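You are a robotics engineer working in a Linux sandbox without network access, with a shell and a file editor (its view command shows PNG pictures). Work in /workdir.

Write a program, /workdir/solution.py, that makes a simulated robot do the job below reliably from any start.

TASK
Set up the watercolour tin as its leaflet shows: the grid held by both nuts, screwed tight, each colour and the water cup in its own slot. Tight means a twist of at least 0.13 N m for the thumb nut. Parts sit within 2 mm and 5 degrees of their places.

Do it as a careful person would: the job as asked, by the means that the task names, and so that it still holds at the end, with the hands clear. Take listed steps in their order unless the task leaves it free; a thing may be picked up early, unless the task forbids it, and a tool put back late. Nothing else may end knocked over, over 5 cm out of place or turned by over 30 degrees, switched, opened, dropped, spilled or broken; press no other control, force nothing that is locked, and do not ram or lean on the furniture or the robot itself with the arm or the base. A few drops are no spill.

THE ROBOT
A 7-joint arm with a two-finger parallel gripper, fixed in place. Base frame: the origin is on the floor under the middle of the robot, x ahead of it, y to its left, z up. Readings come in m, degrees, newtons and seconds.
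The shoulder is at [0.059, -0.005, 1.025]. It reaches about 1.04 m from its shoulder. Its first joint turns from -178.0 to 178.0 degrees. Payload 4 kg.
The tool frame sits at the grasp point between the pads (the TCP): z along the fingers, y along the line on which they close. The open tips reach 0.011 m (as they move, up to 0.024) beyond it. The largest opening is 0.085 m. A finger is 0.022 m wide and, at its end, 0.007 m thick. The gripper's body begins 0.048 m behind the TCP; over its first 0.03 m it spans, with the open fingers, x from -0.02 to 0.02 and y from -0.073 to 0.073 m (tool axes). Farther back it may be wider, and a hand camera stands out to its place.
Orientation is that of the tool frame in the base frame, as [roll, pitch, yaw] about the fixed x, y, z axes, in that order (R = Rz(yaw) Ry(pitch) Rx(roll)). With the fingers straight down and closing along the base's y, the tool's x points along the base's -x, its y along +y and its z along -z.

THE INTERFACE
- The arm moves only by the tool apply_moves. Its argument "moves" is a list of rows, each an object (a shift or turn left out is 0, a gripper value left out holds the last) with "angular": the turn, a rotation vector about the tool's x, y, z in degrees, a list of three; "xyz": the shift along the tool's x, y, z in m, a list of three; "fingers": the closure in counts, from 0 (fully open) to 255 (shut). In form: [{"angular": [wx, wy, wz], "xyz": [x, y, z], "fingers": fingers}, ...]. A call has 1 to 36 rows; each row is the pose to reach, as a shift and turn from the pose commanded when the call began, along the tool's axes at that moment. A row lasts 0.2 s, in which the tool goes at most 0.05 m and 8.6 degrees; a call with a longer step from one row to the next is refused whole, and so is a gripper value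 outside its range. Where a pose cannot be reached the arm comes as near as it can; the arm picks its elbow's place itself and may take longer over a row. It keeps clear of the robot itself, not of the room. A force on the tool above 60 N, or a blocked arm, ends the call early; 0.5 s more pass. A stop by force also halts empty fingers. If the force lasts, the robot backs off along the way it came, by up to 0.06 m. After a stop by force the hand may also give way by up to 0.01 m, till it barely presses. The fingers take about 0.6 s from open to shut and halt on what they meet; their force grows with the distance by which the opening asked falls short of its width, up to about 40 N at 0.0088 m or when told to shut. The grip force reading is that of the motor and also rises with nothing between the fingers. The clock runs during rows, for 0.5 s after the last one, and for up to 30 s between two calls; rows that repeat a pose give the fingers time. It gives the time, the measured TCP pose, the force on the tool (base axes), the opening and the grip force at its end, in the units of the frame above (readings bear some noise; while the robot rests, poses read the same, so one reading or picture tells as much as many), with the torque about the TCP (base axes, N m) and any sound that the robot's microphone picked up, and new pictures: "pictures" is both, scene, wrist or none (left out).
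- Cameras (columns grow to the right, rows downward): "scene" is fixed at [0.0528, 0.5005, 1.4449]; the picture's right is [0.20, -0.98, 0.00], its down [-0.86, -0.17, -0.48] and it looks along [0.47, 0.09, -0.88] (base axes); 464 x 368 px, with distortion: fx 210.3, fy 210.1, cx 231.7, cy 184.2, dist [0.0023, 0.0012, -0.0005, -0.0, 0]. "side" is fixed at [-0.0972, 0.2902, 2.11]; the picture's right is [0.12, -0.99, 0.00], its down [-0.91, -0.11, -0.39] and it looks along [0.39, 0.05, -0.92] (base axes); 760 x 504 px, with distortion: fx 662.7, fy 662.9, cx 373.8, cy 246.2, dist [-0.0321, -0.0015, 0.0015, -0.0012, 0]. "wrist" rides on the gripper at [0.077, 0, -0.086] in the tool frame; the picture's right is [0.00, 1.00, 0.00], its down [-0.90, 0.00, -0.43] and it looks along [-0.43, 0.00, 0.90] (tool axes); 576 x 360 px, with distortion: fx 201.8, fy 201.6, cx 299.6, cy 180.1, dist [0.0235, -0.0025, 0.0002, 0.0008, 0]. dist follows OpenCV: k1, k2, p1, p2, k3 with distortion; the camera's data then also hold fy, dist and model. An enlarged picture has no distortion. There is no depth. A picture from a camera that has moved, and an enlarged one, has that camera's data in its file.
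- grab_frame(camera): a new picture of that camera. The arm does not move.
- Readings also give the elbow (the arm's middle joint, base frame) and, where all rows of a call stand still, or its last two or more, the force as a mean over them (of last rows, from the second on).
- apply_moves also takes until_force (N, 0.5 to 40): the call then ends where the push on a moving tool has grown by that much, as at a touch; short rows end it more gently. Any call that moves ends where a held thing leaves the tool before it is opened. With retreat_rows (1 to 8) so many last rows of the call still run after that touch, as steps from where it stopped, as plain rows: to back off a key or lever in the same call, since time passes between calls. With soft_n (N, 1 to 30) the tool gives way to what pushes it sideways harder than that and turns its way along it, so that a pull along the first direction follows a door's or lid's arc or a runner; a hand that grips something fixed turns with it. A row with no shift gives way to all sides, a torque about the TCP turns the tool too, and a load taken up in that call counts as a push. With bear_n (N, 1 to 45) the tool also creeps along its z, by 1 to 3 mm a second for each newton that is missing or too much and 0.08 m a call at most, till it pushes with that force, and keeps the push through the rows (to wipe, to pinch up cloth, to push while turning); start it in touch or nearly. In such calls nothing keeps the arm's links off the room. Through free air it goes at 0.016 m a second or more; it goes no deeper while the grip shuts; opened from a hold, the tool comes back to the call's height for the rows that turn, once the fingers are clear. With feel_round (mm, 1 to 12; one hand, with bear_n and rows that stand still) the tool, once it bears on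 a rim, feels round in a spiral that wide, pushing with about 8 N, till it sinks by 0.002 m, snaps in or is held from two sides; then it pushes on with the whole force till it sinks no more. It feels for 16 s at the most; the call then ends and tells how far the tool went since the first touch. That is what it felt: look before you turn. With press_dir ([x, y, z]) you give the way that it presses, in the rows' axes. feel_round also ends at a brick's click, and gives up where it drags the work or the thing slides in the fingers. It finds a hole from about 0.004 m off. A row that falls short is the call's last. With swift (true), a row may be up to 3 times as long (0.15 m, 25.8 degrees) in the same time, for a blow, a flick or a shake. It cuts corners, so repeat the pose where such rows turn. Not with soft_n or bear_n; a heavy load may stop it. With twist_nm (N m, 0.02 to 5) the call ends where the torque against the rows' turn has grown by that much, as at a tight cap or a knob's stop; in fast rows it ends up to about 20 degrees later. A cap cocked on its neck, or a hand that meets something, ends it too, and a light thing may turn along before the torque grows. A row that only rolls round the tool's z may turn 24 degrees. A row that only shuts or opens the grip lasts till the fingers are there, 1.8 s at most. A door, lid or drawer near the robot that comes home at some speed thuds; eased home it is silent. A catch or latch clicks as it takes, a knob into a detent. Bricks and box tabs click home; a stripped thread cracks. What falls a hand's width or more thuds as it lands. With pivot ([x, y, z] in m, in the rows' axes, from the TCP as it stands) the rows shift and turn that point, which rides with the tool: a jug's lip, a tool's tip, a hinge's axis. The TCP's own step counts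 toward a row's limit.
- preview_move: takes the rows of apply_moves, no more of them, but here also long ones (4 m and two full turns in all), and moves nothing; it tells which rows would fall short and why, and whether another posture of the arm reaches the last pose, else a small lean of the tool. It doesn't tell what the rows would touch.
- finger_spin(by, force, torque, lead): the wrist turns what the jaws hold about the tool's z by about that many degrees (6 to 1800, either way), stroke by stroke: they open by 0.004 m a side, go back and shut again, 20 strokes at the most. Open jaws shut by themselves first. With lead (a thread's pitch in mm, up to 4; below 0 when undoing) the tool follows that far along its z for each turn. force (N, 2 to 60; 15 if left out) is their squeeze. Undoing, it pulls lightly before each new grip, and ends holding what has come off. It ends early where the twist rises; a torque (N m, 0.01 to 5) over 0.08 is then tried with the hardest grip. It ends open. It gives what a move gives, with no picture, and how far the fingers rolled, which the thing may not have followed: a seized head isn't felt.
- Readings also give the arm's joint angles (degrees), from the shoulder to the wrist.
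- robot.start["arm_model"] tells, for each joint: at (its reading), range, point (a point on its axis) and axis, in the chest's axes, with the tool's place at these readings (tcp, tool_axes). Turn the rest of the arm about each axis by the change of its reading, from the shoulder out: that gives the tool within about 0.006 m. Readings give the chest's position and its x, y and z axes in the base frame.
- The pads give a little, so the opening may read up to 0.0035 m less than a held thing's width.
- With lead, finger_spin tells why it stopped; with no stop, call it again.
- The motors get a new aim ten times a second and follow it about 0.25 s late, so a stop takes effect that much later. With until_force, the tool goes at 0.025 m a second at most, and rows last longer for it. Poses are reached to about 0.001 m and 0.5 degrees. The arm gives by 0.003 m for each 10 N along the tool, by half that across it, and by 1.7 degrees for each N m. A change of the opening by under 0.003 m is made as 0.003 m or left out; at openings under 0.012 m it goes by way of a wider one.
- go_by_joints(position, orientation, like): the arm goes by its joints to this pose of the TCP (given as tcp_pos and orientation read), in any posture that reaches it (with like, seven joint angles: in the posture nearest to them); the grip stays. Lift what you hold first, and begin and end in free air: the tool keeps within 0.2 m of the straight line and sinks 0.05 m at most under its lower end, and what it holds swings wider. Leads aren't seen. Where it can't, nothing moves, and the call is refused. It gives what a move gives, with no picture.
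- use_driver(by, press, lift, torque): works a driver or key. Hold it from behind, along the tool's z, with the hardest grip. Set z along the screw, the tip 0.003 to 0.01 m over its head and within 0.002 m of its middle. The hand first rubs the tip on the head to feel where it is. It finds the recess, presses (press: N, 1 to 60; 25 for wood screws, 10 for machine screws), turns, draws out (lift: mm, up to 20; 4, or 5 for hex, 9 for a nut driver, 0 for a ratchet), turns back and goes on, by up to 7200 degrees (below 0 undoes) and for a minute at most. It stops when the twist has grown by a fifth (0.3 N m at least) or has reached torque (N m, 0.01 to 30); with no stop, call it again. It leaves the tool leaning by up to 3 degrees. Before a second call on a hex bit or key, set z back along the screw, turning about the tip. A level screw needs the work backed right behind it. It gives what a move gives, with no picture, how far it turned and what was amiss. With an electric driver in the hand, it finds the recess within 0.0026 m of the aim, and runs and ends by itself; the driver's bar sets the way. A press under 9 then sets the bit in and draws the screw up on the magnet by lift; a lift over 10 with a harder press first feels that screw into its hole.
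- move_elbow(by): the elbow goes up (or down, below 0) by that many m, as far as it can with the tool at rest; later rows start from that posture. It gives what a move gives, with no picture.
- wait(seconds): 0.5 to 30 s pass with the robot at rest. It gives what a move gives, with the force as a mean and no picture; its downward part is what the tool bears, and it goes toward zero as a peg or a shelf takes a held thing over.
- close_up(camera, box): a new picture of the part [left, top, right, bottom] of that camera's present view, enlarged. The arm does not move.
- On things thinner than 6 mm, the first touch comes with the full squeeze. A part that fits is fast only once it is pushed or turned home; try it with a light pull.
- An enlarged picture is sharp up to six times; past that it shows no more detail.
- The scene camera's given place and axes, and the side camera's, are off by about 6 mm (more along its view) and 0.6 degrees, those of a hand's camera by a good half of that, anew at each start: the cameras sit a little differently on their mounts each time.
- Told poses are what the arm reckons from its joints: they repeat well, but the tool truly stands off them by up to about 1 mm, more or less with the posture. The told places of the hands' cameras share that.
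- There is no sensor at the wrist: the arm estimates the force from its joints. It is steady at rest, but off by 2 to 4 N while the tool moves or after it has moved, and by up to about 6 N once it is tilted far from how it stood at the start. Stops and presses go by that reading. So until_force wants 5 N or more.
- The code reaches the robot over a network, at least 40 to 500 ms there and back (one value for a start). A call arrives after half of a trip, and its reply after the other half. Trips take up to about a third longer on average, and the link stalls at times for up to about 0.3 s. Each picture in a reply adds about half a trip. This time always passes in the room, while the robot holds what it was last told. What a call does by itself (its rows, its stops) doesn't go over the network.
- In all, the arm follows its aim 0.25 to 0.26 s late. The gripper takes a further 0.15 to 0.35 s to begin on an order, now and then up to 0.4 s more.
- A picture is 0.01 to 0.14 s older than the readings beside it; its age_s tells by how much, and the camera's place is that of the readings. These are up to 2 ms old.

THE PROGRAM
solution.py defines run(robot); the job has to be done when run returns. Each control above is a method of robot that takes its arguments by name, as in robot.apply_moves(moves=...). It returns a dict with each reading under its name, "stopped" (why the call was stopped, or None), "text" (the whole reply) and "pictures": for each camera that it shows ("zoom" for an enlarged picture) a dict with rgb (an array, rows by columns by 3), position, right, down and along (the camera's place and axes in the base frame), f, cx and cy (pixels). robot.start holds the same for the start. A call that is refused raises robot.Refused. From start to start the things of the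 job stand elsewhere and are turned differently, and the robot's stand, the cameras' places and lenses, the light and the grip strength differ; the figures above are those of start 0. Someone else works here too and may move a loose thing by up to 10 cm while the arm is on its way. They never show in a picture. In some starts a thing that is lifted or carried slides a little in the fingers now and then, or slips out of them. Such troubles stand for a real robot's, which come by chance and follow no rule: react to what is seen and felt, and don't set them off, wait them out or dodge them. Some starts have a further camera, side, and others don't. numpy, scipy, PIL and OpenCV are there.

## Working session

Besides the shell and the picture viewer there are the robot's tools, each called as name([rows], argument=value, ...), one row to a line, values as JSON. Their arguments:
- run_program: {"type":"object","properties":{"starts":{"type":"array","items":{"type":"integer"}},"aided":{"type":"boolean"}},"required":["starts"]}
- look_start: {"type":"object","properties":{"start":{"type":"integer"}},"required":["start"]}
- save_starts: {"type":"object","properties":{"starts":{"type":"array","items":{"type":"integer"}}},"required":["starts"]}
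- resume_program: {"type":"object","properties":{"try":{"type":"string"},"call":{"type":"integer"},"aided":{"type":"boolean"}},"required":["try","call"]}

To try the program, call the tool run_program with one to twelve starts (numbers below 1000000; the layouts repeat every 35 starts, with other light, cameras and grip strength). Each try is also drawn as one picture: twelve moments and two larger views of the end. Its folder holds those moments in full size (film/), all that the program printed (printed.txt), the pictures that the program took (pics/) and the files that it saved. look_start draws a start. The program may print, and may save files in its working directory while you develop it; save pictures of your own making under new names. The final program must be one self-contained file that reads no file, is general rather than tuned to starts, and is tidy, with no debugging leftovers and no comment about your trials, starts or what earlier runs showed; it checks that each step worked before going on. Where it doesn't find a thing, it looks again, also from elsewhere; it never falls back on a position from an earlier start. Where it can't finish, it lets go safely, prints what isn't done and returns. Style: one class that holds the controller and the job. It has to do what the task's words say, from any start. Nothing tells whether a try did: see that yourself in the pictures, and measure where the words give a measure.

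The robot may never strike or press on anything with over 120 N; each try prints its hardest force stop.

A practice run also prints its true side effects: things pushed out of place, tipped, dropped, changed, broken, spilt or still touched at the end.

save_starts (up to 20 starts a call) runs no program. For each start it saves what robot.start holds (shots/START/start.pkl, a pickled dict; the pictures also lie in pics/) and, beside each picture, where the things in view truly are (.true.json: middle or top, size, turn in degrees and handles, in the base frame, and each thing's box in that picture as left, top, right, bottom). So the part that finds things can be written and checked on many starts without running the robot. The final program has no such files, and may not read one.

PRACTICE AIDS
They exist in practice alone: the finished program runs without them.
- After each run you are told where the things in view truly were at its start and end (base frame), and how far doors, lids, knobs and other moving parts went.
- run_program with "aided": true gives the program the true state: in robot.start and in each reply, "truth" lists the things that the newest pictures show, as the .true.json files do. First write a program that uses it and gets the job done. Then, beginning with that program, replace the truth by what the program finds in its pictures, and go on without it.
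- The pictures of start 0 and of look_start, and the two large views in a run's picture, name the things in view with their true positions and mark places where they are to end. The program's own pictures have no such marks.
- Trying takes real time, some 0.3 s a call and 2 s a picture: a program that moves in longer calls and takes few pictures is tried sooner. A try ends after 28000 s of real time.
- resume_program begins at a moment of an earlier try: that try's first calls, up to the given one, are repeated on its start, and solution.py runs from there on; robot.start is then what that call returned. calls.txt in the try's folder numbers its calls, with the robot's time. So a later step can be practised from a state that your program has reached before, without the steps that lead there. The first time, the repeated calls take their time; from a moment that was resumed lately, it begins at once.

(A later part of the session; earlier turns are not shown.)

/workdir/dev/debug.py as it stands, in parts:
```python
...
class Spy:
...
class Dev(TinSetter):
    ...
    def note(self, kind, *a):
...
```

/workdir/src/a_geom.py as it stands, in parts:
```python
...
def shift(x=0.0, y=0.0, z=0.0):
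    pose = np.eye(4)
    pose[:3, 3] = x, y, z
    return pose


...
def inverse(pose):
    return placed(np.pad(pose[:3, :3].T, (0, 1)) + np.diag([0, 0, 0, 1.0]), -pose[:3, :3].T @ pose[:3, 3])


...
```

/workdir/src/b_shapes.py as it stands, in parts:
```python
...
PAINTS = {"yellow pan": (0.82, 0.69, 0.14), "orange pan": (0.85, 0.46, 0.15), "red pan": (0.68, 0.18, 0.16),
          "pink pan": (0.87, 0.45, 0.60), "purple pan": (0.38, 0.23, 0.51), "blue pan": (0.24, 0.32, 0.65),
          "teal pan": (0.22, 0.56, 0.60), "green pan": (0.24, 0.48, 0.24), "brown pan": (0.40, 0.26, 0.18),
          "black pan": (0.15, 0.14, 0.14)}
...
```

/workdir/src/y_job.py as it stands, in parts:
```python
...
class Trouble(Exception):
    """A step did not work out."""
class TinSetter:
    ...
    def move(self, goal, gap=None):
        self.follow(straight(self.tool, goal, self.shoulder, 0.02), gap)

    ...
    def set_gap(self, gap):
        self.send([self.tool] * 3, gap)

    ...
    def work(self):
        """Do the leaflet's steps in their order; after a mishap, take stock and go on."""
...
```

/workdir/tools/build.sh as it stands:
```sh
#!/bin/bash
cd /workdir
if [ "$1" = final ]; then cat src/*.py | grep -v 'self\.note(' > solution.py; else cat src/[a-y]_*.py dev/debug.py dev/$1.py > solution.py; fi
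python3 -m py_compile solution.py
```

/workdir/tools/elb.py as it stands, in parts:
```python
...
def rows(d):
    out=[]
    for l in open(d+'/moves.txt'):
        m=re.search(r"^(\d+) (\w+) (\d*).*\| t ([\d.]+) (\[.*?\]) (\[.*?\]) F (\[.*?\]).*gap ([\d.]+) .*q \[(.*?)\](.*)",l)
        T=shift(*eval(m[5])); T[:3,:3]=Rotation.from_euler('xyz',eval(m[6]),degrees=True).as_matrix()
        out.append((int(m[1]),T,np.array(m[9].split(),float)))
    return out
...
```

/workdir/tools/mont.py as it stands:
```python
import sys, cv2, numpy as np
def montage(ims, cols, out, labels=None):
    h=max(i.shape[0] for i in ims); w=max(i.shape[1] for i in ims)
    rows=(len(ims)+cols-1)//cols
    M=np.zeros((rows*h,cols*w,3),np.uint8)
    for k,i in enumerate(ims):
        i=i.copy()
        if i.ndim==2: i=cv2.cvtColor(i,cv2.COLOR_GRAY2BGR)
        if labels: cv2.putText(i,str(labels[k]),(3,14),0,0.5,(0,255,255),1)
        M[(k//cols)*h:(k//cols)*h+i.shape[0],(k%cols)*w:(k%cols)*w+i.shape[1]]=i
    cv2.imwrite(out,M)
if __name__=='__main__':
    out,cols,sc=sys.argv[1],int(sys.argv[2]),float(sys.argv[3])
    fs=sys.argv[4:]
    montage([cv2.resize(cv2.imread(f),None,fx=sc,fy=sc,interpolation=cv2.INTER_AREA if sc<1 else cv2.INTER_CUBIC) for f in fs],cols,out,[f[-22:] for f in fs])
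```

```bash
cd /workdir && grep '!!!' runs/0*/log.txt | grep -v 'runs/00\|runs/01[0-2]' | sed 's/runs\///; s/\/log.txt//; s/trouble !!! //' | cut -c1-110 | grep 'slip\|askew\|not where\|sit in' | head -40; for f in $(grep -l 'held thing left' runs/0*/moves.txt); do grep 'held thing left' $f | awk -v f=$f '{print f, $1,$2,$3}' ; done | sed 's/runs\///; s/\/moves.txt//' | tr '\n' ';'
```

```text
015_start0:46 85s grid the tin is not where it was | None
015_start0:84 154s grid the tin is not where it was | None
015_start0:122 223s grid the tin is not where it was | None
015_start0:160 293s grid the tin is not where it was | None
015_start0:198 367s grid the tin is not where it was | None
015_start0:236 436s grid the tin is not where it was | None
016_start0:364 968s red pan the red pan does not sit in its slot | None
016_start0:387 1010s red pan the pan slipped out of the fingers | stopped in row 3: the held thing left the to
016_start0:420 1064s red pan the red pan does not sit in its slot | None
017_start17:253 786s yellow pan the pan slipped out of the fingers | stopped in row 10: the held thing left th
017_start28:66 128s left nut the left nut sits askew in the fingers | None
017_start4:44 87s grid the grid slipped out of the fingers | stopped in row 9: the held thing left the tool; t
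017_start4:86 162s left nut the nut is not where it was | None
017_start4:180 554s right nut the nut slipped out of the fingers | stopped in row 5: the held thing left the t
020_start18:63 145s left nut the nut slipped out of the fingers | stopped in row 8: the held thing left the to
020_start24:102 348s right nut the right nut sits askew in the fingers | None
020_start24:355 953s teal pan the pan is not where it was | None
020_start24:386 1004s teal pan the pan is not where it was | None
020_start43:63 120s left nut the left nut sits askew in the fingers | None
020_start43:182 517s right nut the nut is not where it was | None
020_start52:63 104s left nut the left nut sits askew in the fingers | None
020_start63:163 706s yellow pan the pan is not where it was | None
020_start63:309 960s green pan the pan is not where it was | None
020_start78:62 105s left nut the left nut sits askew in the fingers | None
020_start78:234 722s red pan the pan slipped out of the fingers | stopped in row 7: the held thing left the to
020_start98:183 595s right nut the nut slipped out of the fingers | stopped in row 4: the held thing left the 
020_start98:416 1160s green pan the pan slipped out of the fingers | stopped in row 5: the held thing left the
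021_start11:221 706s blue pan the pan is not where it was | None
021_start15:230 755s blue pan the pan slipped out of the fingers | stopped in row 17: the held thing left the 
021_start15:278 828s blue pan the pan slipped out of the fingers | stopped in row 5: the held thing left the t
021_start15:395 1026s water cup the cup slipped out of the fingers | stopped in row 14: the held thing left th
021_start18:45 101s grid the grid slipped out of the fingers | stopped in row 7: the held thing left the tool;
021_start18:76 170s grid the grid slipped out of the fingers | stopped in row 5: the held thing left the tool;
021_start18:322 1048s green pan the pan slipped out of the fingers | stopped in row 23: the held thing left th
021_start21:42 90s grid the grid slipped out of the fingers | stopped in row 5: the held thing left the tool; 
021_start21:147 484s right nut the nut is not where it was | None
021_start21:198 579s right nut the nut is not where it was | None
021_start21:245 670s right nut the nut is not where it was | None
021_start21:323 813s right nut the nut is not where it was | None
021_start21:377 907s right nut the nut is not where it was | None
016_start0 387 apply_moves 5;017_start17 253 apply_moves 19;017_start4 44 apply_moves 15;017_start4 180 apply_moves 5;018_start78 63 apply_moves 14;018_start98 46 apply_moves 15;020_start18 63 apply_moves 8;020_start78 234 apply_moves 8;020_start98 183 apply_moves 17;020_start98 416 apply_moves 5;021_start15 230 apply_moves 24;021_start15 278 apply_moves 12;021_start15 395 apply_moves 21;021_start18 45 apply_moves 15;021_start18 76 apply_moves 5;021_start18 322 apply_moves 24;021_start21 42 apply_moves 5;021_start32 189 apply_moves 16;021_start63 245 apply_moves 9;022_start63 100 apply_moves 19;024_start5 340 apply_moves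 16;024_start63 198 apply_moves 3;024_start63 377 apply_moves 12;
```

```bash
cd /workdir && cat > dev/m7.py <<'E'
class D2(Dev):
    def __init__(s, robot):
        super().__init__(robot)
        s.rng = np.random.default_rng(int(abs(robot.start['pictures']['wrist']['rgb'].astype(int).sum()) % 100000))
        names = list(PAINTS)
        s.drops = {str(s.rng.choice(['left nut', 'right nut'])), names[s.rng.integers(0, 4)], names[s.rng.integers(4, 7)], names[s.rng.integers(7, 10)], 'water cup'}
    def aim(s, name, height):
        if name in s.drops:
            s.drops.remove(name)
            d = s.rng.uniform(-1, 1, 2) * (0.04, 0.03) * s.rng.choice([0.3, 1])
            s.move(s.grid @ shift(*d) @ inverse(s.grid) @ s.tool)
            s.held = None; s.set_gap(s.gap + 0.01)
            s.note('DROP', name, d)
            raise Trouble('forced drop')
        return super().aim(name, height)
def run(robot):
    import io, contextlib
    j = D2(Spy(robot)); buf = io.StringIO()
    with contextlib.redirect_stdout(buf): j.work()
    print('\n'.join(l for l in buf.getvalue().split('\n') if 'forced' not in l))
E
tools/build.sh m7
```

```text
(no output)
```

run_program(starts=[14,23,26,31,35,45,47,57], aided=true)

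```text
start 14: the program ran to its end; ended at 2596 s after 1223 calls; force stops 0; side effects: none; picture: runs/026_start14/film.png
truly, at the start (base frame, m): studio paint tin middle [0.369, 0.346, 0.749], turned -45.0 degrees; pan grid middle [0.157, 0.579, 0.76], turned -48.0 degrees; water cup middle [-0.039, 0.584, 0.761], turned 27.0 degrees; yellow paint pan middle [0.456, 0.463, 0.748], turned -19.0 degrees; orange paint pan middle [0.562, 0.062, 0.757], turned 108.0 degrees; red paint pan middle [0.691, 0.123, 0.757], turned 129.0 degrees; pink paint pan middle [0.481, 0.025, 0.757], turned 43.0 degrees; purple paint pan middle [0.694, 0.023, 0.748], turned -151.0 degrees; blue paint pan middle [0.589, 0.295, 0.757], turned 21.0 degrees; teal paint pan middle [0.667, 0.16, 0.757], turned -130.0 degrees; green paint pan middle [0.752, 0.08, 0.748], turned 121.0 degrees; brown paint pan middle [0.638, 0.097, 0.757], turned -56.0 degrees; black paint pan middle [0.514, 0.088, 0.757], turned -2.0 degrees; thumb nut middle [0.044, 0.455, 0.747], turned 143.0 degrees; thumb nut middle [0.192, 0.368, 0.747], turned 63.0 degrees; watercolour tin leaflet middle [0.556, 0.559, 0.873], turned -44.0 degrees
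truly, at the end (base frame, m): studio paint tin middle [0.365, 0.344, 0.749], turned -47.0 degrees; pan grid middle [0.365, 0.345, 0.755], turned -47.0 degrees; water cup middle [0.365, 0.346, 0.761], turned -47.0 degrees; yellow paint pan middle [0.343, 0.418, 0.752], turned -47.0 degrees; orange paint pan middle [0.367, 0.394, 0.752], turned 134.0 degrees; red paint pan middle [0.39, 0.369, 0.752], turned 134.0 degrees; pink paint pan middle [0.414, 0.344, 0.752], turned 133.0 degrees; purple paint pan middle [0.438, 0.319, 0.752], turned -47.0 degrees; blue paint pan middle [0.293, 0.37, 0.752], turned -47.0 degrees; teal paint pan middle [0.316, 0.345, 0.752], turned -47.0 degrees; green paint pan middle [0.339, 0.321, 0.752], turned 133.0 degrees; brown paint pan middle [0.362, 0.296, 0.752], turned -47.0 degrees; black paint pan middle [0.387, 0.271, 0.752], turned -47.0 degrees; thumb nut middle [0.439, 0.266, 0.757], turned -155.0 degrees; thumb nut middle [0.291, 0.423, 0.757], turned 42.0 degrees; watercolour tin leaflet middle [0.556, 0.559, 0.873], turned -44.0 degrees
Setback at the left nut: the nut slipped out of the fingers.
Setback at the left nut: the fingers missed the nut.
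Setback at the right nut: the nut slipped out of the fingers.
Setback at the right nut: the nut slipped out of the fingers.
Setback at the right nut: the fingers missed the nut.
Setback at the right nut: the right nut sits askew in the fingers.
Setback at the orange pan: the pan slipped out of the fingers.
Setback at the orange pan: the pan slipped out of the fingers.
Setback at the blue pan: the pan slipped out of the fingers.
Setback at the water cup: the water cup is nowhere to be seen.
Setback at the water cup: the water cup is nowhere to be seen.
Setback at the water cup: the water cup is nowhere to be seen.
Setback at the water cup: the water cup is nowhere to be seen.
Setback at the water cup: the water cup is nowhere to be seen.
Setback at the water cup: the water cup is nowhere to be seen.
Setback at the water cup: the water cup is nowhere to be seen.
Not done: water cup

start 23: the program ran to its end; ended at 2001 s after 853 calls; force stops 0; side effects: none; picture: runs/026_start23/film.png
truly, at the start (base frame, m): studio paint tin middle [0.404, 0.381, 0.749], turned -47.0 degrees; pan grid middle [0.187, 0.603, 0.76], turned -45.0 degrees; water cup middle [0.027, 0.593, 0.763], turned 12.0 degrees; yellow paint pan middle [0.595, 0.086, 0.757], turned -19.0 degrees; orange paint pan middle [0.673, -0.067, 0.748], turned 101.0 degrees; red paint pan middle [0.578, -0.015, 0.757], turned 163.0 degrees; pink paint pan middle [0.736, 0.261, 0.748], turned 157.0 degrees; purple paint pan middle [0.37, 0.234, 0.748], turned -89.0 degrees; blue paint pan middle [0.397, 0.154, 0.752], turned -10.0 degrees; teal paint pan middle [0.547, 0.206, 0.757], turned -87.0 degrees; green paint pan middle [0.603, 0.241, 0.757], turned -175.0 degrees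; brown paint pan middle [0.665, 0.126, 0.757], turned -53.0 degrees; black paint pan middle [0.302, 0.281, 0.748], turned 58.0 degrees; thumb nut middle [0.129, 0.416, 0.747], turned 90.0 degrees; thumb nut middle [0.194, 0.346, 0.747], turned -142.0 degrees; grid board middle [0.164, 0.58, 0.744], turned -45.0 degrees
truly, at the end (base frame, m): studio paint tin middle [0.404, 0.381, 0.749], turned -47.0 degrees; pan grid middle [0.404, 0.381, 0.755], turned -47.0 degrees; water cup middle [0.027, 0.593, 0.763], turned 12.0 degrees; yellow paint pan middle [0.384, 0.456, 0.752], turned -47.0 degrees; orange paint pan middle [0.407, 0.43, 0.752], turned 132.0 degrees; red paint pan middle [0.429, 0.405, 0.752], turned 133.0 degrees; pink paint pan middle [0.453, 0.381, 0.752], turned -47.0 degrees; purple paint pan middle [0.476, 0.355, 0.752], turned -47.0 degrees; blue paint pan middle [0.332, 0.408, 0.752], turned -47.0 degrees; teal paint pan middle [0.355, 0.383, 0.752], turned -47.0 degrees; green paint pan middle [0.378, 0.358, 0.752], turned 133.0 degrees; brown paint pan middle [0.402, 0.333, 0.752], turned -47.0 degrees; black paint pan middle [0.423, 0.359, 0.764], turned 133.0 degrees; thumb nut middle [0.477, 0.302, 0.757], turned 177.0 degrees; thumb nut middle [0.331, 0.461, 0.757], turned 179.0 degrees; watercolour tin leaflet middle [0.571, 0.562, 0.873], turned -49.0 degrees
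Setback at the right nut: the nut slipped out of the fingers.
Setback at the right nut: the fingers met something above the nut.
Setback at the right nut: the fingers met something above the nut.
Setback at the right nut: the fingers met something above the nut.
Setback at the black pan: there is no way to grip the black pan.
Setback at the black pan: there is no way to grip the black pan.
Setback at the black pan: there is no way to grip the black pan.
Setback at the black pan: there is no way to grip the black pan.
Setback at the black pan: there is no way to grip the black pan.
Setback at the black pan: there is no way to grip the black pan.
Setback at the black pan: there is no way to grip the black pan.
Not done: black pan, water cup

start 26: the program ran to its end; ended at 1380 s after 615 calls; force stops 0; side effects: none; picture: runs/026_start26/film.png
truly, at the start (base frame, m): studio paint tin middle [0.513, 0.418, 0.749], turned -41.0 degrees; pan grid middle [0.291, 0.648, 0.76], turned -48.0 degrees; water cup middle [0.173, 0.558, 0.76], turned 15.0 degrees; yellow paint pan middle [0.638, 0.071, 0.757], turned -83.0 degrees; orange paint pan middle [0.478, 0.213, 0.748], turned 18.0 degrees; red paint pan middle [0.569, 0.081, 0.748], turned 158.0 degrees; pink paint pan middle [0.715, -0.007, 0.748], turned -70.0 degrees; purple paint pan middle [0.676, 0.29, 0.757], turned -8.0 degrees; blue paint pan middle [0.526, 0.143, 0.748], turned 47.0 degrees; teal paint pan middle [0.817, 0.242, 0.757], turned -84.0 degrees; green paint pan middle [0.795, 0.355, 0.748], turned -142.0 degrees; brown paint pan middle [0.771, 0.162, 0.757], turned -53.0 degrees; black paint pan middle [0.372, 0.352, 0.748], turned -37.0 degrees; thumb nut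 middle [0.224, 0.532, 0.756], turned 165.0 degrees; thumb nut middle [0.257, 0.42, 0.747], turned -6.0 degrees; pan board middle [0.694, 0.191, 0.744], turned -45.0 degrees
truly, at the end (base frame, m): studio paint tin middle [0.513, 0.417, 0.749], turned -41.0 degrees; pan grid middle [0.513, 0.417, 0.755], turned -41.0 degrees; water cup middle [0.513, 0.417, 0.758], turned 139.0 degrees; yellow paint pan middle [0.484, 0.488, 0.752], turned -41.0 degrees; orange paint pan middle [0.51, 0.465, 0.752], turned -41.0 degrees; red paint pan middle [0.536, 0.443, 0.752], turned 139.0 degrees; pink paint pan middle [0.561, 0.421, 0.752], turned -41.0 degrees; purple paint pan middle [0.587, 0.399, 0.752], turned -40.0 degrees; blue paint pan middle [0.438, 0.435, 0.752], turned 139.0 degrees; teal paint pan middle [0.463, 0.413, 0.752], turned -41.0 degrees; green paint pan middle [0.489, 0.39, 0.752], turned 139.0 degrees; brown paint pan middle [0.515, 0.368, 0.752], turned -41.0 degrees; black paint pan middle [0.541, 0.346, 0.752], turned -41.0 degrees; thumb nut middle [0.594, 0.346, 0.757], turned 136.0 degrees; thumb nut middle [0.432, 0.488, 0.757], turned -31.0 degrees; pan board middle [0.694, 0.191, 0.744], turned -45.0 degrees
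Setback at the right nut: the nut slipped out of the fingers.
Setback at the pink pan: the pan slipped out of the fingers.
The tin is set up.

start 31: the program ran to its end; ended at 1348 s after 622 calls; force stops 0; side effects: none; picture: runs/026_start31/film.png
truly, at the start (base frame, m): studio paint tin middle [0.443, 0.342, 0.749], turned -50.0 degrees; pan grid middle [0.219, 0.569, 0.76], turned -52.0 degrees; water cup middle [0.061, 0.533, 0.76], turned -131.0 degrees; yellow paint pan middle [0.382, 0.182, 0.748], turned -116.0 degrees; orange paint pan middle [0.757, -0.053, 0.748], turned -17.0 degrees; red paint pan middle [0.799, 0.032, 0.748], turned 13.0 degrees; pink paint pan middle [0.506, 0.003, 0.748], turned -135.0 degrees; purple paint pan middle [0.629, 0.191, 0.757], turned 101.0 degrees; blue paint pan middle [0.585, -0.008, 0.757], turned -63.0 degrees; teal paint pan middle [0.663, 0.136, 0.757], turned -51.0 degrees; green paint pan middle [0.54, 0.163, 0.757], turned 41.0 degrees; brown paint pan middle [0.7, 0.091, 0.757], turned -53.0 degrees; black paint pan middle [0.766, 0.134, 0.757], turned -168.0 degrees; thumb nut middle [0.139, 0.391, 0.747], turned -142.0 degrees; thumb nut middle [0.302, 0.3, 0.747], turned -59.0 degrees; pan board middle [0.624, 0.12, 0.744], turned -45.0 degrees
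truly, at the end (base frame, m): studio paint tin middle [0.445, 0.341, 0.749], turned -49.0 degrees; pan grid middle [0.446, 0.341, 0.755], turned -49.0 degrees; water cup middle [0.445, 0.342, 0.758], turned 131.0 degrees; yellow paint pan middle [0.428, 0.416, 0.752], turned -49.0 degrees; orange paint pan middle [0.45, 0.39, 0.752], turned -49.0 degrees; red paint pan middle [0.472, 0.364, 0.752], turned -49.0 degrees; pink paint pan middle [0.494, 0.339, 0.752], turned -49.0 degrees; purple paint pan middle [0.516, 0.313, 0.752], turned 131.0 degrees; blue paint pan middle [0.375, 0.371, 0.752], turned -49.0 degrees; teal paint pan middle [0.397, 0.344, 0.752], turned -49.0 degrees; green paint pan middle [0.419, 0.319, 0.752], turned 131.0 degrees; brown paint pan middle [0.441, 0.293, 0.752], turned -49.0 degrees; black paint pan middle [0.463, 0.267, 0.752], turned -49.0 degrees; thumb nut middle [0.515, 0.259, 0.757], turned -50.0 degrees; thumb nut middle [0.375, 0.424, 0.757], turned -74.0 degrees; pan board middle [0.624, 0.12, 0.744], turned -45.0 degrees
Setback at the green pan: the pan is not where it was.
The tin is set up.

start 35: the program ran to its end; ended at 1324 s after 541 calls; force stops 0; side effects: none; picture: runs/026_start35/film.png
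truly, at the start (base frame, m): studio paint tin middle [0.43, 0.496, 0.749], turned -44.0 degrees; pan grid middle [0.223, 0.709, 0.76], turned -45.0 degrees; water cup middle [0.111, 0.634, 0.763], turned 41.0 degrees; yellow paint pan middle [0.697, 0.349, 0.757], turned 175.0 degrees; orange paint pan middle [0.442, 0.323, 0.748], turned -59.0 degrees; red paint pan middle [0.636, 0.429, 0.757], turned 42.0 degrees; pink paint pan middle [0.636, 0.184, 0.757], turned 102.0 degrees; purple paint pan middle [0.682, 0.285, 0.757], turned 7.0 degrees; blue paint pan middle [0.526, 0.286, 0.757], turned -156.0 degrees; teal paint pan middle [0.495, 0.162, 0.748], turned -130.0 degrees; green paint pan middle [0.752, 0.194, 0.753], turned -142.0 degrees; brown paint pan middle [0.7, 0.232, 0.757], turned -53.0 degrees; black paint pan middle [0.569, 0.37, 0.757], turned -176.0 degrees; thumb nut middle [0.189, 0.558, 0.756], turned 82.0 degrees; thumb nut middle [0.321, 0.416, 0.747], turned -171.0 degrees
truly, at the end (base frame, m): studio paint tin middle [0.43, 0.494, 0.749], turned -44.0 degrees; pan grid middle [0.43, 0.494, 0.755], turned -44.0 degrees; water cup middle [0.111, 0.634, 0.763], turned 41.0 degrees; yellow paint pan middle [0.406, 0.567, 0.752], turned 136.0 degrees; orange paint pan middle [0.431, 0.543, 0.752], turned -44.0 degrees; red paint pan middle [0.455, 0.519, 0.752], turned 135.0 degrees; pink paint pan middle [0.48, 0.495, 0.752], turned 135.0 degrees; purple paint pan middle [0.503, 0.472, 0.752], turned -44.0 degrees; blue paint pan middle [0.526, 0.286, 0.757], turned -156.0 degrees; teal paint pan middle [0.495, 0.162, 0.748], turned -130.0 degrees; green paint pan middle [0.753, 0.194, 0.753], turned -142.0 degrees; brown paint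 pan middle [0.7, 0.232, 0.757], turned -53.0 degrees; black paint pan middle [0.569, 0.37, 0.757], turned -176.0 degrees; thumb nut middle [0.508, 0.419, 0.757], turned -92.0 degrees; thumb nut middle [0.353, 0.569, 0.757], turned 179.0 degrees; watercolour tin leaflet middle [0.652, 0.673, 0.873], turned -32.0 degrees
Setback at the purple pan: the pan slipped out of the fingers.
Setback at the purple pan: there is no way to grip the purple pan.
Setback at the purple pan: there is no way to grip the purple pan.
Setback at the purple pan: there is no way to grip the purple pan.
Setback at the purple pan: there is no way to grip the purple pan.
Setback at the purple pan: there is no way to grip the purple pan.
Setback at the purple pan: there is no way to grip the purple pan.
Setback at the purple pan: there is no way to grip the purple pan.
Not done: purple pan, blue pan, teal pan, green pan, brown pan, black pan, water cup

start 45: the program ran to its end; ended at 1785 s after 873 calls; force stops 0; side effects: none; picture: runs/026_start45/film.png
truly, at the start (base frame, m): studio paint tin middle [0.511, 0.417, 0.749], turned -45.0 degrees; pan grid middle [0.299, 0.642, 0.76], turned -44.0 degrees; water cup middle [0.176, 0.54, 0.759], turned -150.0 degrees; yellow paint pan middle [0.574, 0.088, 0.753], turned 110.0 degrees; orange paint pan middle [0.507, 0.192, 0.754], turned 75.0 degrees; red paint pan middle [0.803, 0.34, 0.748], turned -134.0 degrees; pink paint pan middle [0.597, 0.244, 0.757], turned -154.0 degrees; purple paint pan middle [0.852, 0.209, 0.757], turned -132.0 degrees; blue paint pan middle [0.681, 0.066, 0.757], turned 85.0 degrees; teal paint pan middle [0.82, 0.055, 0.748], turned -173.0 degrees; green paint pan middle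 [0.665, 0.228, 0.757], turned 48.0 degrees; brown paint pan middle [0.767, 0.158, 0.757], turned -52.0 degrees; black paint pan middle [0.433, 0.331, 0.748], turned 37.0 degrees; thumb nut middle [0.271, 0.525, 0.756], turned 95.0 degrees; thumb nut middle [0.35, 0.375, 0.747], turned 78.0 degrees; grid board middle [0.276, 0.618, 0.744], turned -44.0 degrees
truly, at the end (base frame, m): studio paint tin middle [0.511, 0.418, 0.749], turned -45.0 degrees; pan grid middle [0.512, 0.418, 0.755], turned -45.0 degrees; water cup middle [0.52, 0.412, 0.764], turned 139.0 degrees; yellow paint pan middle [0.488, 0.491, 0.752], turned 135.0 degrees; orange paint pan middle [0.512, 0.467, 0.752], turned 135.0 degrees; red paint pan middle [0.536, 0.443, 0.752], turned 135.0 degrees; pink paint pan middle [0.561, 0.419, 0.752], turned 135.0 degrees; purple paint pan middle [0.585, 0.394, 0.752], turned 135.0 degrees; blue paint pan middle [0.439, 0.441, 0.752], turned 135.0 degrees; teal paint pan middle [0.463, 0.417, 0.752], turned 135.0 degrees; green paint pan middle [0.487, 0.393, 0.752], turned 135.0 degrees; brown paint pan middle [0.511, 0.368, 0.752], turned -45.0 degrees; black paint pan middle [0.535, 0.345, 0.752], turned -46.0 degrees; thumb nut middle [0.587, 0.341, 0.757], turned -4.0 degrees; thumb nut middle [0.435, 0.494, 0.757], turned 46.0 degrees; watercolour tin leaflet middle [0.663, 0.599, 0.873], turned -45.0 degrees
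Setback at the grid: the fingers met something above the grid.
Setback at the right nut: the fingers met something above the nut.
Setback at the right nut: the fingers met something above the nut.
Setback at the water cup: the water cup is nowhere to be seen.
Setback at the water cup: the water cup is nowhere to be seen.
Setback at the water cup: the water cup is nowhere to be seen.
Setback at the water cup: the water cup is nowhere to be seen.
Setback at the water cup: the water cup is nowhere to be seen.
Setback at the water cup: the water cup is nowhere to be seen.
Setback at the water cup: the water cup is nowhere to be seen.
Not done: water cup

start 47: the program ran to its end; ended at 1761 s after 753 calls; force stops 0; side effects: none; picture: runs/026_start47/film.png
truly, at the start (base frame, m): studio paint tin middle [0.372, 0.413, 0.749], turned -43.0 degrees; pan grid middle [0.152, 0.639, 0.76], turned -45.0 degrees; water cup middle [-0.036, 0.591, 0.754], turned 116.0 degrees; yellow paint pan middle [0.667, 0.051, 0.748], turned 103.0 degrees; orange paint pan middle [0.479, 0.058, 0.754], turned -31.0 degrees; red paint pan middle [0.713, 0.326, 0.748], turned 39.0 degrees; pink paint pan middle [0.805, 0.226, 0.748], turned -165.0 degrees; purple paint pan middle [0.589, 0.308, 0.757], turned -154.0 degrees; blue paint pan middle [0.259, 0.334, 0.748], turned 66.0 degrees; teal paint pan middle [0.305, 0.264, 0.748], turned 25.0 degrees; green paint pan middle [0.523, 0.455, 0.748], turned 30.0 degrees; brown paint pan middle [0.63, 0.162, 0.757], turned -53.0 degrees; black paint pan middle [0.457, 0.181, 0.757], turned -156.0 degrees; thumb nut middle [0.034, 0.521, 0.747], turned -85.0 degrees; thumb nut middle [0.123, 0.416, 0.747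], turned -64.0 degrees; pan board middle [0.553, 0.191, 0.744], turned -45.0 degrees
truly, at the end (base frame, m): studio paint tin middle [0.372, 0.413, 0.749], turned -43.0 degrees; pan grid middle [0.372, 0.413, 0.755], turned -43.0 degrees; water cup middle [0.372, 0.413, 0.758], turned 136.0 degrees; yellow paint pan middle [0.346, 0.485, 0.752], turned 137.0 degrees; orange paint pan middle [0.371, 0.462, 0.752], turned -43.0 degrees; red paint pan middle [0.396, 0.439, 0.752], turned -43.0 degrees; pink paint pan middle [0.42, 0.415, 0.752], turned 137.0 degrees; purple paint pan middle [0.446, 0.391, 0.752], turned 137.0 degrees; blue paint pan middle [0.299, 0.434, 0.752], turned 137.0 degrees; teal paint pan middle [0.323, 0.41, 0.752], turned -43.0 degrees; green paint pan middle [0.348, 0.387, 0.752], turned -43.0 degrees; brown paint pan middle [0.373, 0.364, 0.752], turned -43.0 degrees; black paint pan middle [0.398, 0.341, 0.752], turned 137.0 degrees; thumb nut middle [0.293, 0.487, 0.757], turned -122.0 degrees; thumb nut middle [0.451, 0.339, 0.757], turned 146.0 degrees; pan board middle [0.553, 0.191, 0.744], turned -45.0 degrees
Setback at the left nut: the nut slipped out of the fingers.
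Setback at the pink pan: the pan slipped out of the fingers.
Setback at the water cup: the cup slipped out of the fingers.
The tin is set up.

start 57: the program ran to its end; ended at 912 s after 419 calls; force stops 0; side effects: pt nut0 on the floor; picture: runs/026_start57/film.png
truly, at the start (base frame, m): studio paint tin middle [0.334, 0.453, 0.749], turned -45.0 degrees; pan grid middle [0.117, 0.674, 0.76], turned -45.0 degrees; water cup middle [-0.055, 0.784, 0.754], turned -39.0 degrees; yellow paint pan middle [0.467, 0.083, 0.755], turned -1.0 degrees; orange paint pan middle [0.571, 0.31, 0.757], turned -84.0 degrees; red paint pan middle [0.244, 0.355, 0.748], turned 71.0 degrees; pink paint pan middle [0.636, 0.291, 0.757], turned -102.0 degrees; purple paint pan middle [0.138, 0.447, 0.748], turned 101.0 degrees; blue paint pan middle [0.301, 0.26, 0.748], turned -24.0 degrees; teal paint pan middle [0.641, 0.054, 0.748], turned 72.0 degrees; green paint pan middle [0.498, 0.317, 0.757], turned -10.0 degrees; brown paint pan middle [0.606, 0.196, 0.757], turned -51.0 degrees; black paint pan middle [0.661, 0.231, 0.757], turned -63.0 degrees; thumb nut middle [-0.064, 0.622, 0.747], turned -48.0 degrees; thumb nut middle [0.041, 0.531, 0.747], turned -37.0 degrees; pan board middle [0.528, 0.223, 0.744], turned -43.0 degrees
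truly, at the end (base frame, m): studio paint tin middle [0.334, 0.452, 0.749], turned -45.0 degrees; pan grid middle [0.334, 0.453, 0.755], turned -45.0 degrees; water cup middle [-0.055, 0.784, 0.754], turned -39.0 degrees; yellow paint pan middle [0.467, 0.083, 0.755], turned -1.0 degrees; orange paint pan middle [0.571, 0.31, 0.757], turned -84.0 degrees; red paint pan middle [0.244, 0.355, 0.748], turned 71.0 degrees; pink paint pan middle [0.636, 0.291, 0.757], turned -102.0 degrees; purple paint pan middle [0.138, 0.447, 0.748], turned 101.0 degrees; blue paint pan middle [0.301, 0.26, 0.748], turned -24.0 degrees; teal paint pan middle [0.641, 0.054, 0.748], turned 72.0 degrees; green paint pan middle [0.498, 0.317, 0.757], turned -10.0 degrees; brown paint pan middle [0.606, 0.196, 0.757], turned -51.0 degrees; black paint pan middle [0.661, 0.231, 0.757], turned -63.0 degrees; thumb nut middle [-0.27, 0.171, 0.01], turned -46.0 degrees; thumb nut middle [0.257, 0.528, 0.757], turned -41.0 degrees; yellow t-shirt middle [0.946, 0.368, 0.767], its own corners (two of the hem, then the upper outer ends) [[0.886, 0.423, 0.741], [0.93, 0.368, 0.742], [0.899, 0.261, 0.741], [0.966, 0.456, 0.741]], the middle of its top edge [0.98, 0.282, 0.745], 21% lying open
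Setback at the right nut: the nut slipped out of the fingers.
Setback at the right nut: the nut slipped out of the fingers.
Setback at the right nut: the fingers missed the nut.
Setback at the right nut: the nut is not where it was.
Setback at the right nut: the fingers missed the nut.
Setback at the right nut: the nut is not where it was.
Setback at the right nut: the nut is not where it was.
Setback at the right nut: the fingers met something above the nut.
Not done: right nut, yellow pan, orange pan, red pan, pink pan, purple pan, blue pan, teal pan, green pan, brown pan, black pan, water cup
```

```bash
cd /workdir; grep -v 'search\|sighting pan\|sighting cup\|map' runs/026_start57/log.txt | sed -n '/done left nut/,$p' | cut -c1-135 | head -60
```

```text
90 339s done left nut
92 343s observe nut score 0.97 tilt 1 moved [-0.21  0.3  -0.38] low 739.6  v041
95 350s pinch nut final cost -10 open 0.036 gap 0.0215 f 26 lean/roll [ 0. -1.  0.] -50.0 err [-0.33  0.35  0.1  -0.25 -0.51 -0.22]
97 353s trouble !!! right nut the nut slipped out of the fingers | stopped in row 4: the held thing left the tool; the commanded pose i
103 363s sighting nut score 0.90 tilt 2 [-11.86 599.43 747.04]  v045
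121 395s observe nut score 0.89 tilt 1 moved [-0.5  -0.11 -0.45] low 739.4  v059
124 402s pinch nut transfer cost 95 open 0.036 gap 0.0215 f 27 lean/roll [ 4. -4.  0.] -43.0 err [ 0.19 -0.32 -0.82  0.08  0.   -0.18]
125 404s trouble !!! right nut the nut slipped out of the fingers | stopped in row 5: the held thing left the tool; the commanded pose 
149 441s sighting nut score 0.58 tilt 36 [904.88 451.22 751.84]  v077
150 441s sighting nut score 0.44 tilt 50 [873.06 402.24 752.75]  v078
152 441s sighting nut score 0.55 tilt 54 [857.2  306.63 752.93]  v080
153 441s sighting nut score 0.58 tilt 87 [902.66 245.42 751.6 ]  v081
168 471s sighting nut score 0.88 tilt 2 [256.48 528.13 754.32]  v092
170 480s observe nut score 0.62 tilt 43 moved [-2.34  1.19  0.72] low 739.9  v093
173 486s pinch nut transfer cost 218 open 0.036 gap 0.0155 f 0 lean/roll [ 20. -41.   0.] -17.0 err [ 0.36 -0.27 -0.55  0.38 -0.04 -0.1
175 489s trouble !!! right nut the fingers missed the nut | None
199 535s sighting nut score 0.47 tilt 52 [870.51 415.5  753.15]  v111
201 535s sighting nut score 0.52 tilt 58 [857.91 308.58 753.35]  v113
202 535s sighting nut score 0.60 tilt 88 [903.83 246.45 751.07]  v114
217 566s sighting nut score 0.93 tilt 1 [256.72 527.79 755.08]  v125
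219 574s observe nut score 0.49 tilt 98 moved [-7.36  2.76  0.65] low 739.9  v126
219 574s trouble !!! right nut the nut is not where it was | None
243 618s sighting nut score 0.51 tilt 54 [871.48 415.31 753.16]  v144
244 618s sighting nut score 0.48 tilt 61 [859.3  306.24 753.23]  v145
245 618s sighting nut score 0.45 tilt 76 [901.88 248.36 752.75]  v146
246 618s sighting nut score 0.52 tilt 81 [868.41 389.07 751.72]  v147
263 650s sighting nut score 0.87 tilt 3 [256.61 528.36 753.71]  v160
265 656s observe nut score 0.53 tilt 84 moved [ 1.08  3.14 -0.11] low 740.0  v161
267 659s observe nut score 0.51 tilt 85 moved [-0.63 -0.79 -0.24] low 739.9  v162
270 665s pinch nut transfer cost 221 open 0.028 gap 0.0070 f 0 lean/roll [ 44. -33.   0.] 34.0 err [ 0.12  0.42 -0.56  0.01  0.28  0.18
272 668s trouble !!! right nut the fingers missed the nut | None
296 706s sighting nut score 0.49 tilt 51 [923.58 458.24 753.29]  v180
297 706s sighting nut score 0.47 tilt 56 [870.71 418.39 752.96]  v181
299 706s sighting nut score 0.52 tilt 52 [855.86 312.76 752.68]  v183
300 706s sighting nut score 0.54 tilt 86 [905.18 246.15 751.55]  v184
315 736s sighting nut score 0.86 tilt 3 [255.91 528.52 753.63]  v195
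317 743s observe nut score 0.53 tilt 109 moved [ 4.01 -1.3   1.09] low 740.0  v196
319 746s observe nut score 0.48 tilt 109 moved [ 1.02  0.91 -0.14] low 739.9  v197
319 746s trouble !!! right nut the nut is not where it was | None
343 785s sighting nut score 0.52 tilt 53 [872.17 421.31 753.13]  v215
344 785s sighting nut score 0.52 tilt 57 [855.63 314.02 753.27]  v216
346 785s sighting nut score 0.53 tilt 89 [908.41 247.18 751.02]  v218
361 810s sighting nut score 0.88 tilt 2 [257.22 527.63 756.59]  v229
364 819s observe nut score 0.46 tilt 111 moved [ 7.71 -1.19  1.69] low 740.0  v231
364 819s trouble !!! right nut the nut is not where it was | None
388 857s sighting nut score 0.50 tilt 52 [876.67 414.65 753.02]  v249
389 857s sighting nut score 0.49 tilt 59 [856.17 306.34 752.82]  v250
390 857s sighting nut score 0.44 tilt 78 [902.48 248.83 752.61]  v251
407 884s sighting nut score 0.90 tilt 2 [257.61 527.58 756.75]  v264
409 892s observe nut score 0.51 tilt 78 moved [ -0.96 -15.86  -0.54] low 740.3  v265
411 896s observe nut score 0.53 tilt 77 moved [-0.49  0.36 -0.37] low 739.9  v266
413 901s observe nut score 0.50 tilt 74 moved [12.2  -6.15  0.4 ] low 740.2  v267
415 904s observe nut score 0.52 tilt 76 moved [ 4.4  -2.59 -0.16] low 740.1  v268
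418 910s trouble !!! right nut the fingers met something above the nut | None
```

```bash
cd /workdir && for s in 14 45 23 35; do echo == $s; tail -12 runs/026_start$s/log.txt | grep -A9 'search' | tail -6 | cut -c1-130; done; f=""; for s in 14 45 23 35; do f="$f $(ls runs/026_start$s/v*_odd.jpg | tail -1)"; done; python3 tools/mont.py view/m1.png 4 0.6 $f
```

```text
== 14
1218 2585s sighting pan score 0.45 tilt 90 [375.93 344.2  757.67] [0.38 0.37 0.35] v685
1219 2585s sighting pan score 0.35 tilt 91 [407.23 287.26 766.96] [0.77 0.77 0.78] v686
1220 2585s sighting cup score 0.37 tilt 34 [396.6  276.52 766.65]  v687
1221 2585s sighting pan score 0.31 tilt 93 [324.17 399.75 767.27] [0.84 0.8  0.78] v688
1222 2585s sighting nut score 0.89 tilt 1 [290.64 423.33 753.76]  v689
1222 2585s trouble !!! water cup the water cup is nowhere to be seen | None
== 45
867 1768s sighting cup score 0.37 tilt 147 [534.5  769.16 766.07]  v444
869 1779s search 7 v445
870 1779s sighting pan score 0.47 tilt 177 [486.89 441.79 753.62] [1. 1. 1.] v446
871 1779s sighting pan score 0.47 tilt 102 [545.3  371.33 761.57] [0.33 0.33 0.31] v447
872 1779s sighting pan score 0.30 tilt 89 [556.73 357.74 765.89] [0.49 0.5  0.47] v448
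872 1779s trouble !!! water cup the water cup is nowhere to be seen | None
== 23
847 1983s sighting pan score 0.24 tilt 92 [387.74 861.12 756.01] [0.25 0.29 0.38] v465
848 1983s sighting pan score 0.25 tilt 150 [254.78 895.56 754.16] [1. 1. 1.] v466
849 1983s sighting cup score 0.35 tilt 112 [288.57 877.14 758.66]  v467
851 1997s search 15 v468
852 1997s sighting pan score 0.92 tilt 22 [423.14 358.68 761.74] [0.19 0.17 0.17] v469
852 1997s trouble !!! black pan there is no way to grip the black pan | None
== 35
535 1313s search 11 v265
536 1313s sighting pan score 0.34 tilt 91 [360.67 909.5  760.88] [0.23 0.29 0.42] v266
537 1313s sighting cup score 0.30 tilt 87 [314.27 960.57 767.58]  v267
539 1319s search 13 v268
540 1319s sighting pan score 0.94 tilt 2 [503.62 470.92 750.36] [0.43 0.27 0.58] v269
540 1319s trouble !!! purple pan there is no way to grip the purple pan | None
```

View /workdir/view/m1.png

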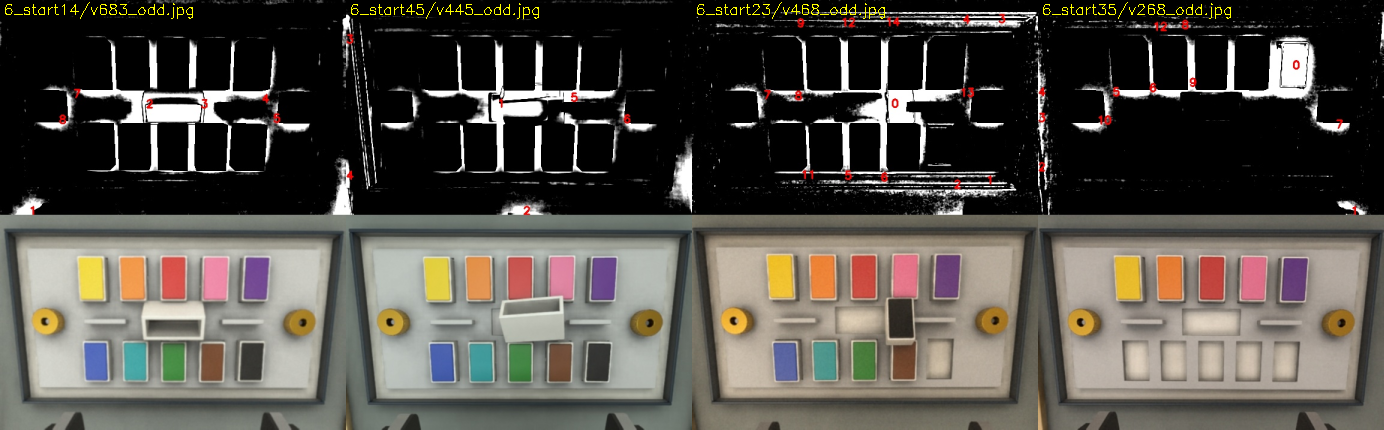

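```bash
cd /workdir && sed -n 1,82p src/d_find.py; sed -n '/^def adjust/,$p' src/c_fit.py
```

```text
# ---------------------------------------------------------------- recognising small parts

def shown_at(view, points):
    return pixels(view, mapped(inverse(view.pose), points))


def ground_point(view, uv, height):
    """Where the rays through pixels meet a level plane."""
    flat = (np.asarray(uv, float) - view.centre) / view.f
    ray = np.concatenate([flat, np.ones_like(flat[..., :1])], axis=-1) @ view.pose[:3, :3].T
    return view.pose[:3, 3] + ray * (height - view.pose[2, 3]) / np.minimum(ray[..., 2:], -0.05)


def resting_turns(model):
    """Orientations in which a part may lie: on any face, flat or propped on an edge."""
    props = [turn(axis, angle) for axis in spokes(8) for angle in (15, 30)]
    if model is NUT:
        return np.array([np.eye(4)] + [turn(axis, angle) for axis in spokes(20) for angle in (18, 36, 55, 72, 90)])
    faces = [np.eye(4)] + props + [p @ face for face in (turn(X, 90), turn(Y, 90)) for p in [np.eye(4)] + props[::4]]
    return np.array([turn(Z, yaw) @ face for yaw in range(0, 180, 10) for face in faces])


def edge_maps(view, point):
    """Blurred edge strength around a point for eight directions, at 0.75 mm a pixel, as a small view."""
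    zoom = 1 / (0.75 * pixels_per_mm(view, point))
    corner = shown_at(view, point) * zoom - 80
    source = cv2.GaussianBlur(view.rgb, (0, 0), 0.5 / zoom) if zoom < 0.8 else view.rgb
    patch = cv2.warpAffine(source, np.c_[zoom * np.eye(2), -corner], (160, 160), borderMode=cv2.BORDER_REPLICATE)
    level = cv2.blur(patch.mean(2), (9, 9)) + 25
    gx, gy = (cv2.Scharr(patch, -1, *order) / 16 for order in ((1, 0), (0, 1)))
    maps = np.array([np.linalg.norm(gx * c + gy * s, axis=2) / level for c, s, _ in spokes(16)[:8]])
    maps = np.maximum(maps - np.roll(maps, 4, axis=0), 0)
    maps = [cv2.GaussianBlur(cv2.dilate(m / (m + 0.15), np.ones((2, 2))), (0, 0), 0.9) for m in maps]
    return Rec(maps=np.array(maps), f=view.f * zoom, centre=view.centre * zoom - corner)


def rough_poses(view, model, point, ground, count=10):
    """The likeliest poses of a part that shows near point and rests at about the height ground."""
    small, turns, rows = edge_maps(view, point), resting_turns(model), model.outline
    heights = ground - (turns[:, 2, :3] @ corners(model).T).min(1)
    centres = np.array([ground_point(view, shown_at(view, point), h) for h in heights])
    to_camera = view.pose[:3, :3].T @ turns[:, :3, :3]
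    points, n1, n2 = (np.einsum("hij,nj->hni", to_camera, rows[:, k:k + 3]) for k in (0, 3, 6))
    points += mapped(inverse(view.pose), centres)[:, None]
    facing = [np.clip(-(unit(points) * n).sum(2) * 5, 0, 1) for n in (n1, n2)]
    weight = np.maximum(*facing) - 0.4 * np.minimum(*facing)
    uv = pixels(small, points)
    along = pixels(small, points + 1e-3 * np.cross(n1, n2)) - uv
    weight *= np.linalg.norm(along, axis=2)
    bins = np.rint(np.arctan2(along[..., 0], -along[..., 1]) * 8 / np.pi).astype(int) % 8
    cells = np.clip(np.rint(uv).astype(int), 18, 141)
    offsets = np.array(list(itertools.product(range(-18, 19, 2), repeat=2)))
    index = (bins * 160 + cells[..., 1]) * 160 + cells[..., 0]
    flat, steps = small.maps.ravel(), offsets[:, 1] * 160 + offsets[:, 0]
    scores = np.array([w @ flat[i[:, None] + steps] / w.sum() for w, i in zip(weight, index)])
    poses = []
    for k in np.argsort(-scores.max(1))[:count]:
        moved = shown_at(view, centres[k]) + offsets[scores[k].argmax()] * view.f / small.f
        poses.append(placed(turns[k], ground_point(view, moved, heights[k])))
    return poses


def face_colours(view, pose, points, normals, blockers=()):
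    """Colours of the surface points that the view shows."""
    points, normals = mapped(pose, points), np.broadcast_to(normals, np.shape(points)) @ pose[:3, :3].T
    uv = shown_at(view, points)
    keep = in_picture(view, uv) & ((unit(view.pose[:3, 3] - points) * normals).sum(1) > 0.15)
    for solid in blockers:
        keep &= ~hidden_by(solid, view.pose[:3, 3], points)
    return sampled(view.rgb, uv[keep][None])[0] if keep.any() else np.zeros((0, 3))


def face_points(size, axis, sign):
    points = np.array(list(itertools.product((-0.33, -0.11, 0.11, 0.33), repeat=2)))
    return np.insert(points, axis, sign * 0.5, axis=1) * size


def saturation(rgb):
    return 1 - rgb.min(-1) / (rgb.max(-1) + 1e-6)


def adjust(scene, spread, reaches, start=0.0):
    """Least-squares values for which the edges of scene(values) lie on the edges in its pictures.

    scene gives a list of (view, model, pose, blockers); spread is how far each value may be from zero;
    reaches are the distances (mm) within which edges are sought, round by round."""
    spread = np.asarray(spread, float)
    values = np.zeros(len(spread)) + start
    for reach in reaches:
        pairs = []
        for view, model, pose, blockers in scene(values):
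            points, uv, normal, sign = visible_edges(view, model, pose, blockers)
            span = max(1.5, reach * pixels_per_mm(view, pose[:3, 3]))
            offset, strength = nearest_edges(view, uv, normal, sign, span)
            pairs.append((points, uv + offset[:, None] * normal, normal, strength, np.full(len(uv), span / 3)))

        def residuals(at):
            return np.concatenate([((pixels(view, mapped(inverse(view.pose) @ pose, p[0])) - p[1]) * p[2]).sum(1)
                                   for (view, _, pose, _), p in zip(scene(at), pairs)])

        strength, scale = (np.concatenate([p[k] for p in pairs]) for k in (3, 4))
        error = residuals(values)
        slopes = np.stack([(residuals(values + 0.01 * e) - error) / 0.01 for e in np.eye(len(values))], axis=1)
        change = np.zeros(len(values))
        for _ in range(4):
            weight = (strength / scale) ** 2 / (1 + ((error + slopes @ change) / scale) ** 2) ** 2
            change = -np.linalg.solve(slopes.T @ (weight[:, None] * slopes) + np.diag(spread ** -2),
                                      slopes.T @ (weight * error) + values / spread ** 2)
        values = values + change
    return values


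def pixels_per_mm(view, point):
    return view.f / max(mapped(inverse(view.pose), point)[2], 0.05) / 1000


def agreement(view, model, pose, blockers=()):
    """How well the picture bears out the model's edges at a pose (0 to 1). Edges that overlap there count once."""
    _, uv, normal, sign = visible_edges(view, model, pose, blockers)
    scale = pixels_per_mm(view, pose[:3, 3])
    span = max(1.3, 0.5 * scale)
    offset, strength = nearest_edges(view, uv, normal, sign, span)
    weight = 1 / np.exp(-np.sum((uv[:, None] - uv) ** 2, axis=2) / (2.5 * scale) ** 2).sum(1)
    return weight @ (np.clip(2 * strength - 0.3, 0, 1) * np.exp(-(offset / span) ** 2)) / max(weight.sum(), 8)


FREE = (8, 8, 8, 15, 15, 15)
LEVEL = (8, 8, 8, 0.01, 0.01, 8)
ON_TABLE = (8, 8, 0.3, 0.01, 0.01, 8)


def refined(view, model, pose, reaches, blockers=(), spread=FREE):
    values = adjust(lambda v: [(view, model, nudged(pose, v), blockers)], spread, reaches)
    return nudged(pose, values)


def view_of(picture):
    """A picture without distortion, with its camera's pose and the levels (colours, whiteness) that show edges."""
    rgb, centre = np.ascontiguousarray(picture["rgb"]), np.array([picture["cx"], picture["cy"]])
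    if "dist" in picture:
        lens = np.array([[picture["f"], 0, centre[0]], [0, picture["fy"], centre[1]], [0, 0, 1]])
        ideal = np.array([[picture["f"], 0, centre[0]], [0, picture["f"], centre[1]], [0, 0, 1]])
        rgb = cv2.undistort(rgb, lens, np.asarray(picture["dist"], float), None, ideal)
    pose = shift(*picture["position"])
    pose[:3, :3] = Rotation.from_matrix(np.c_[picture["right"], picture["down"], picture["along"]]).as_matrix()
    smooth = cv2.GaussianBlur(rgb.astype(np.float32), (0, 0), 0.7)
    return Rec(rgb=smooth, levels=np.dstack([smooth, smooth.min(2)]), f=picture["f"], centre=centre, pose=pose, hand=[])
```

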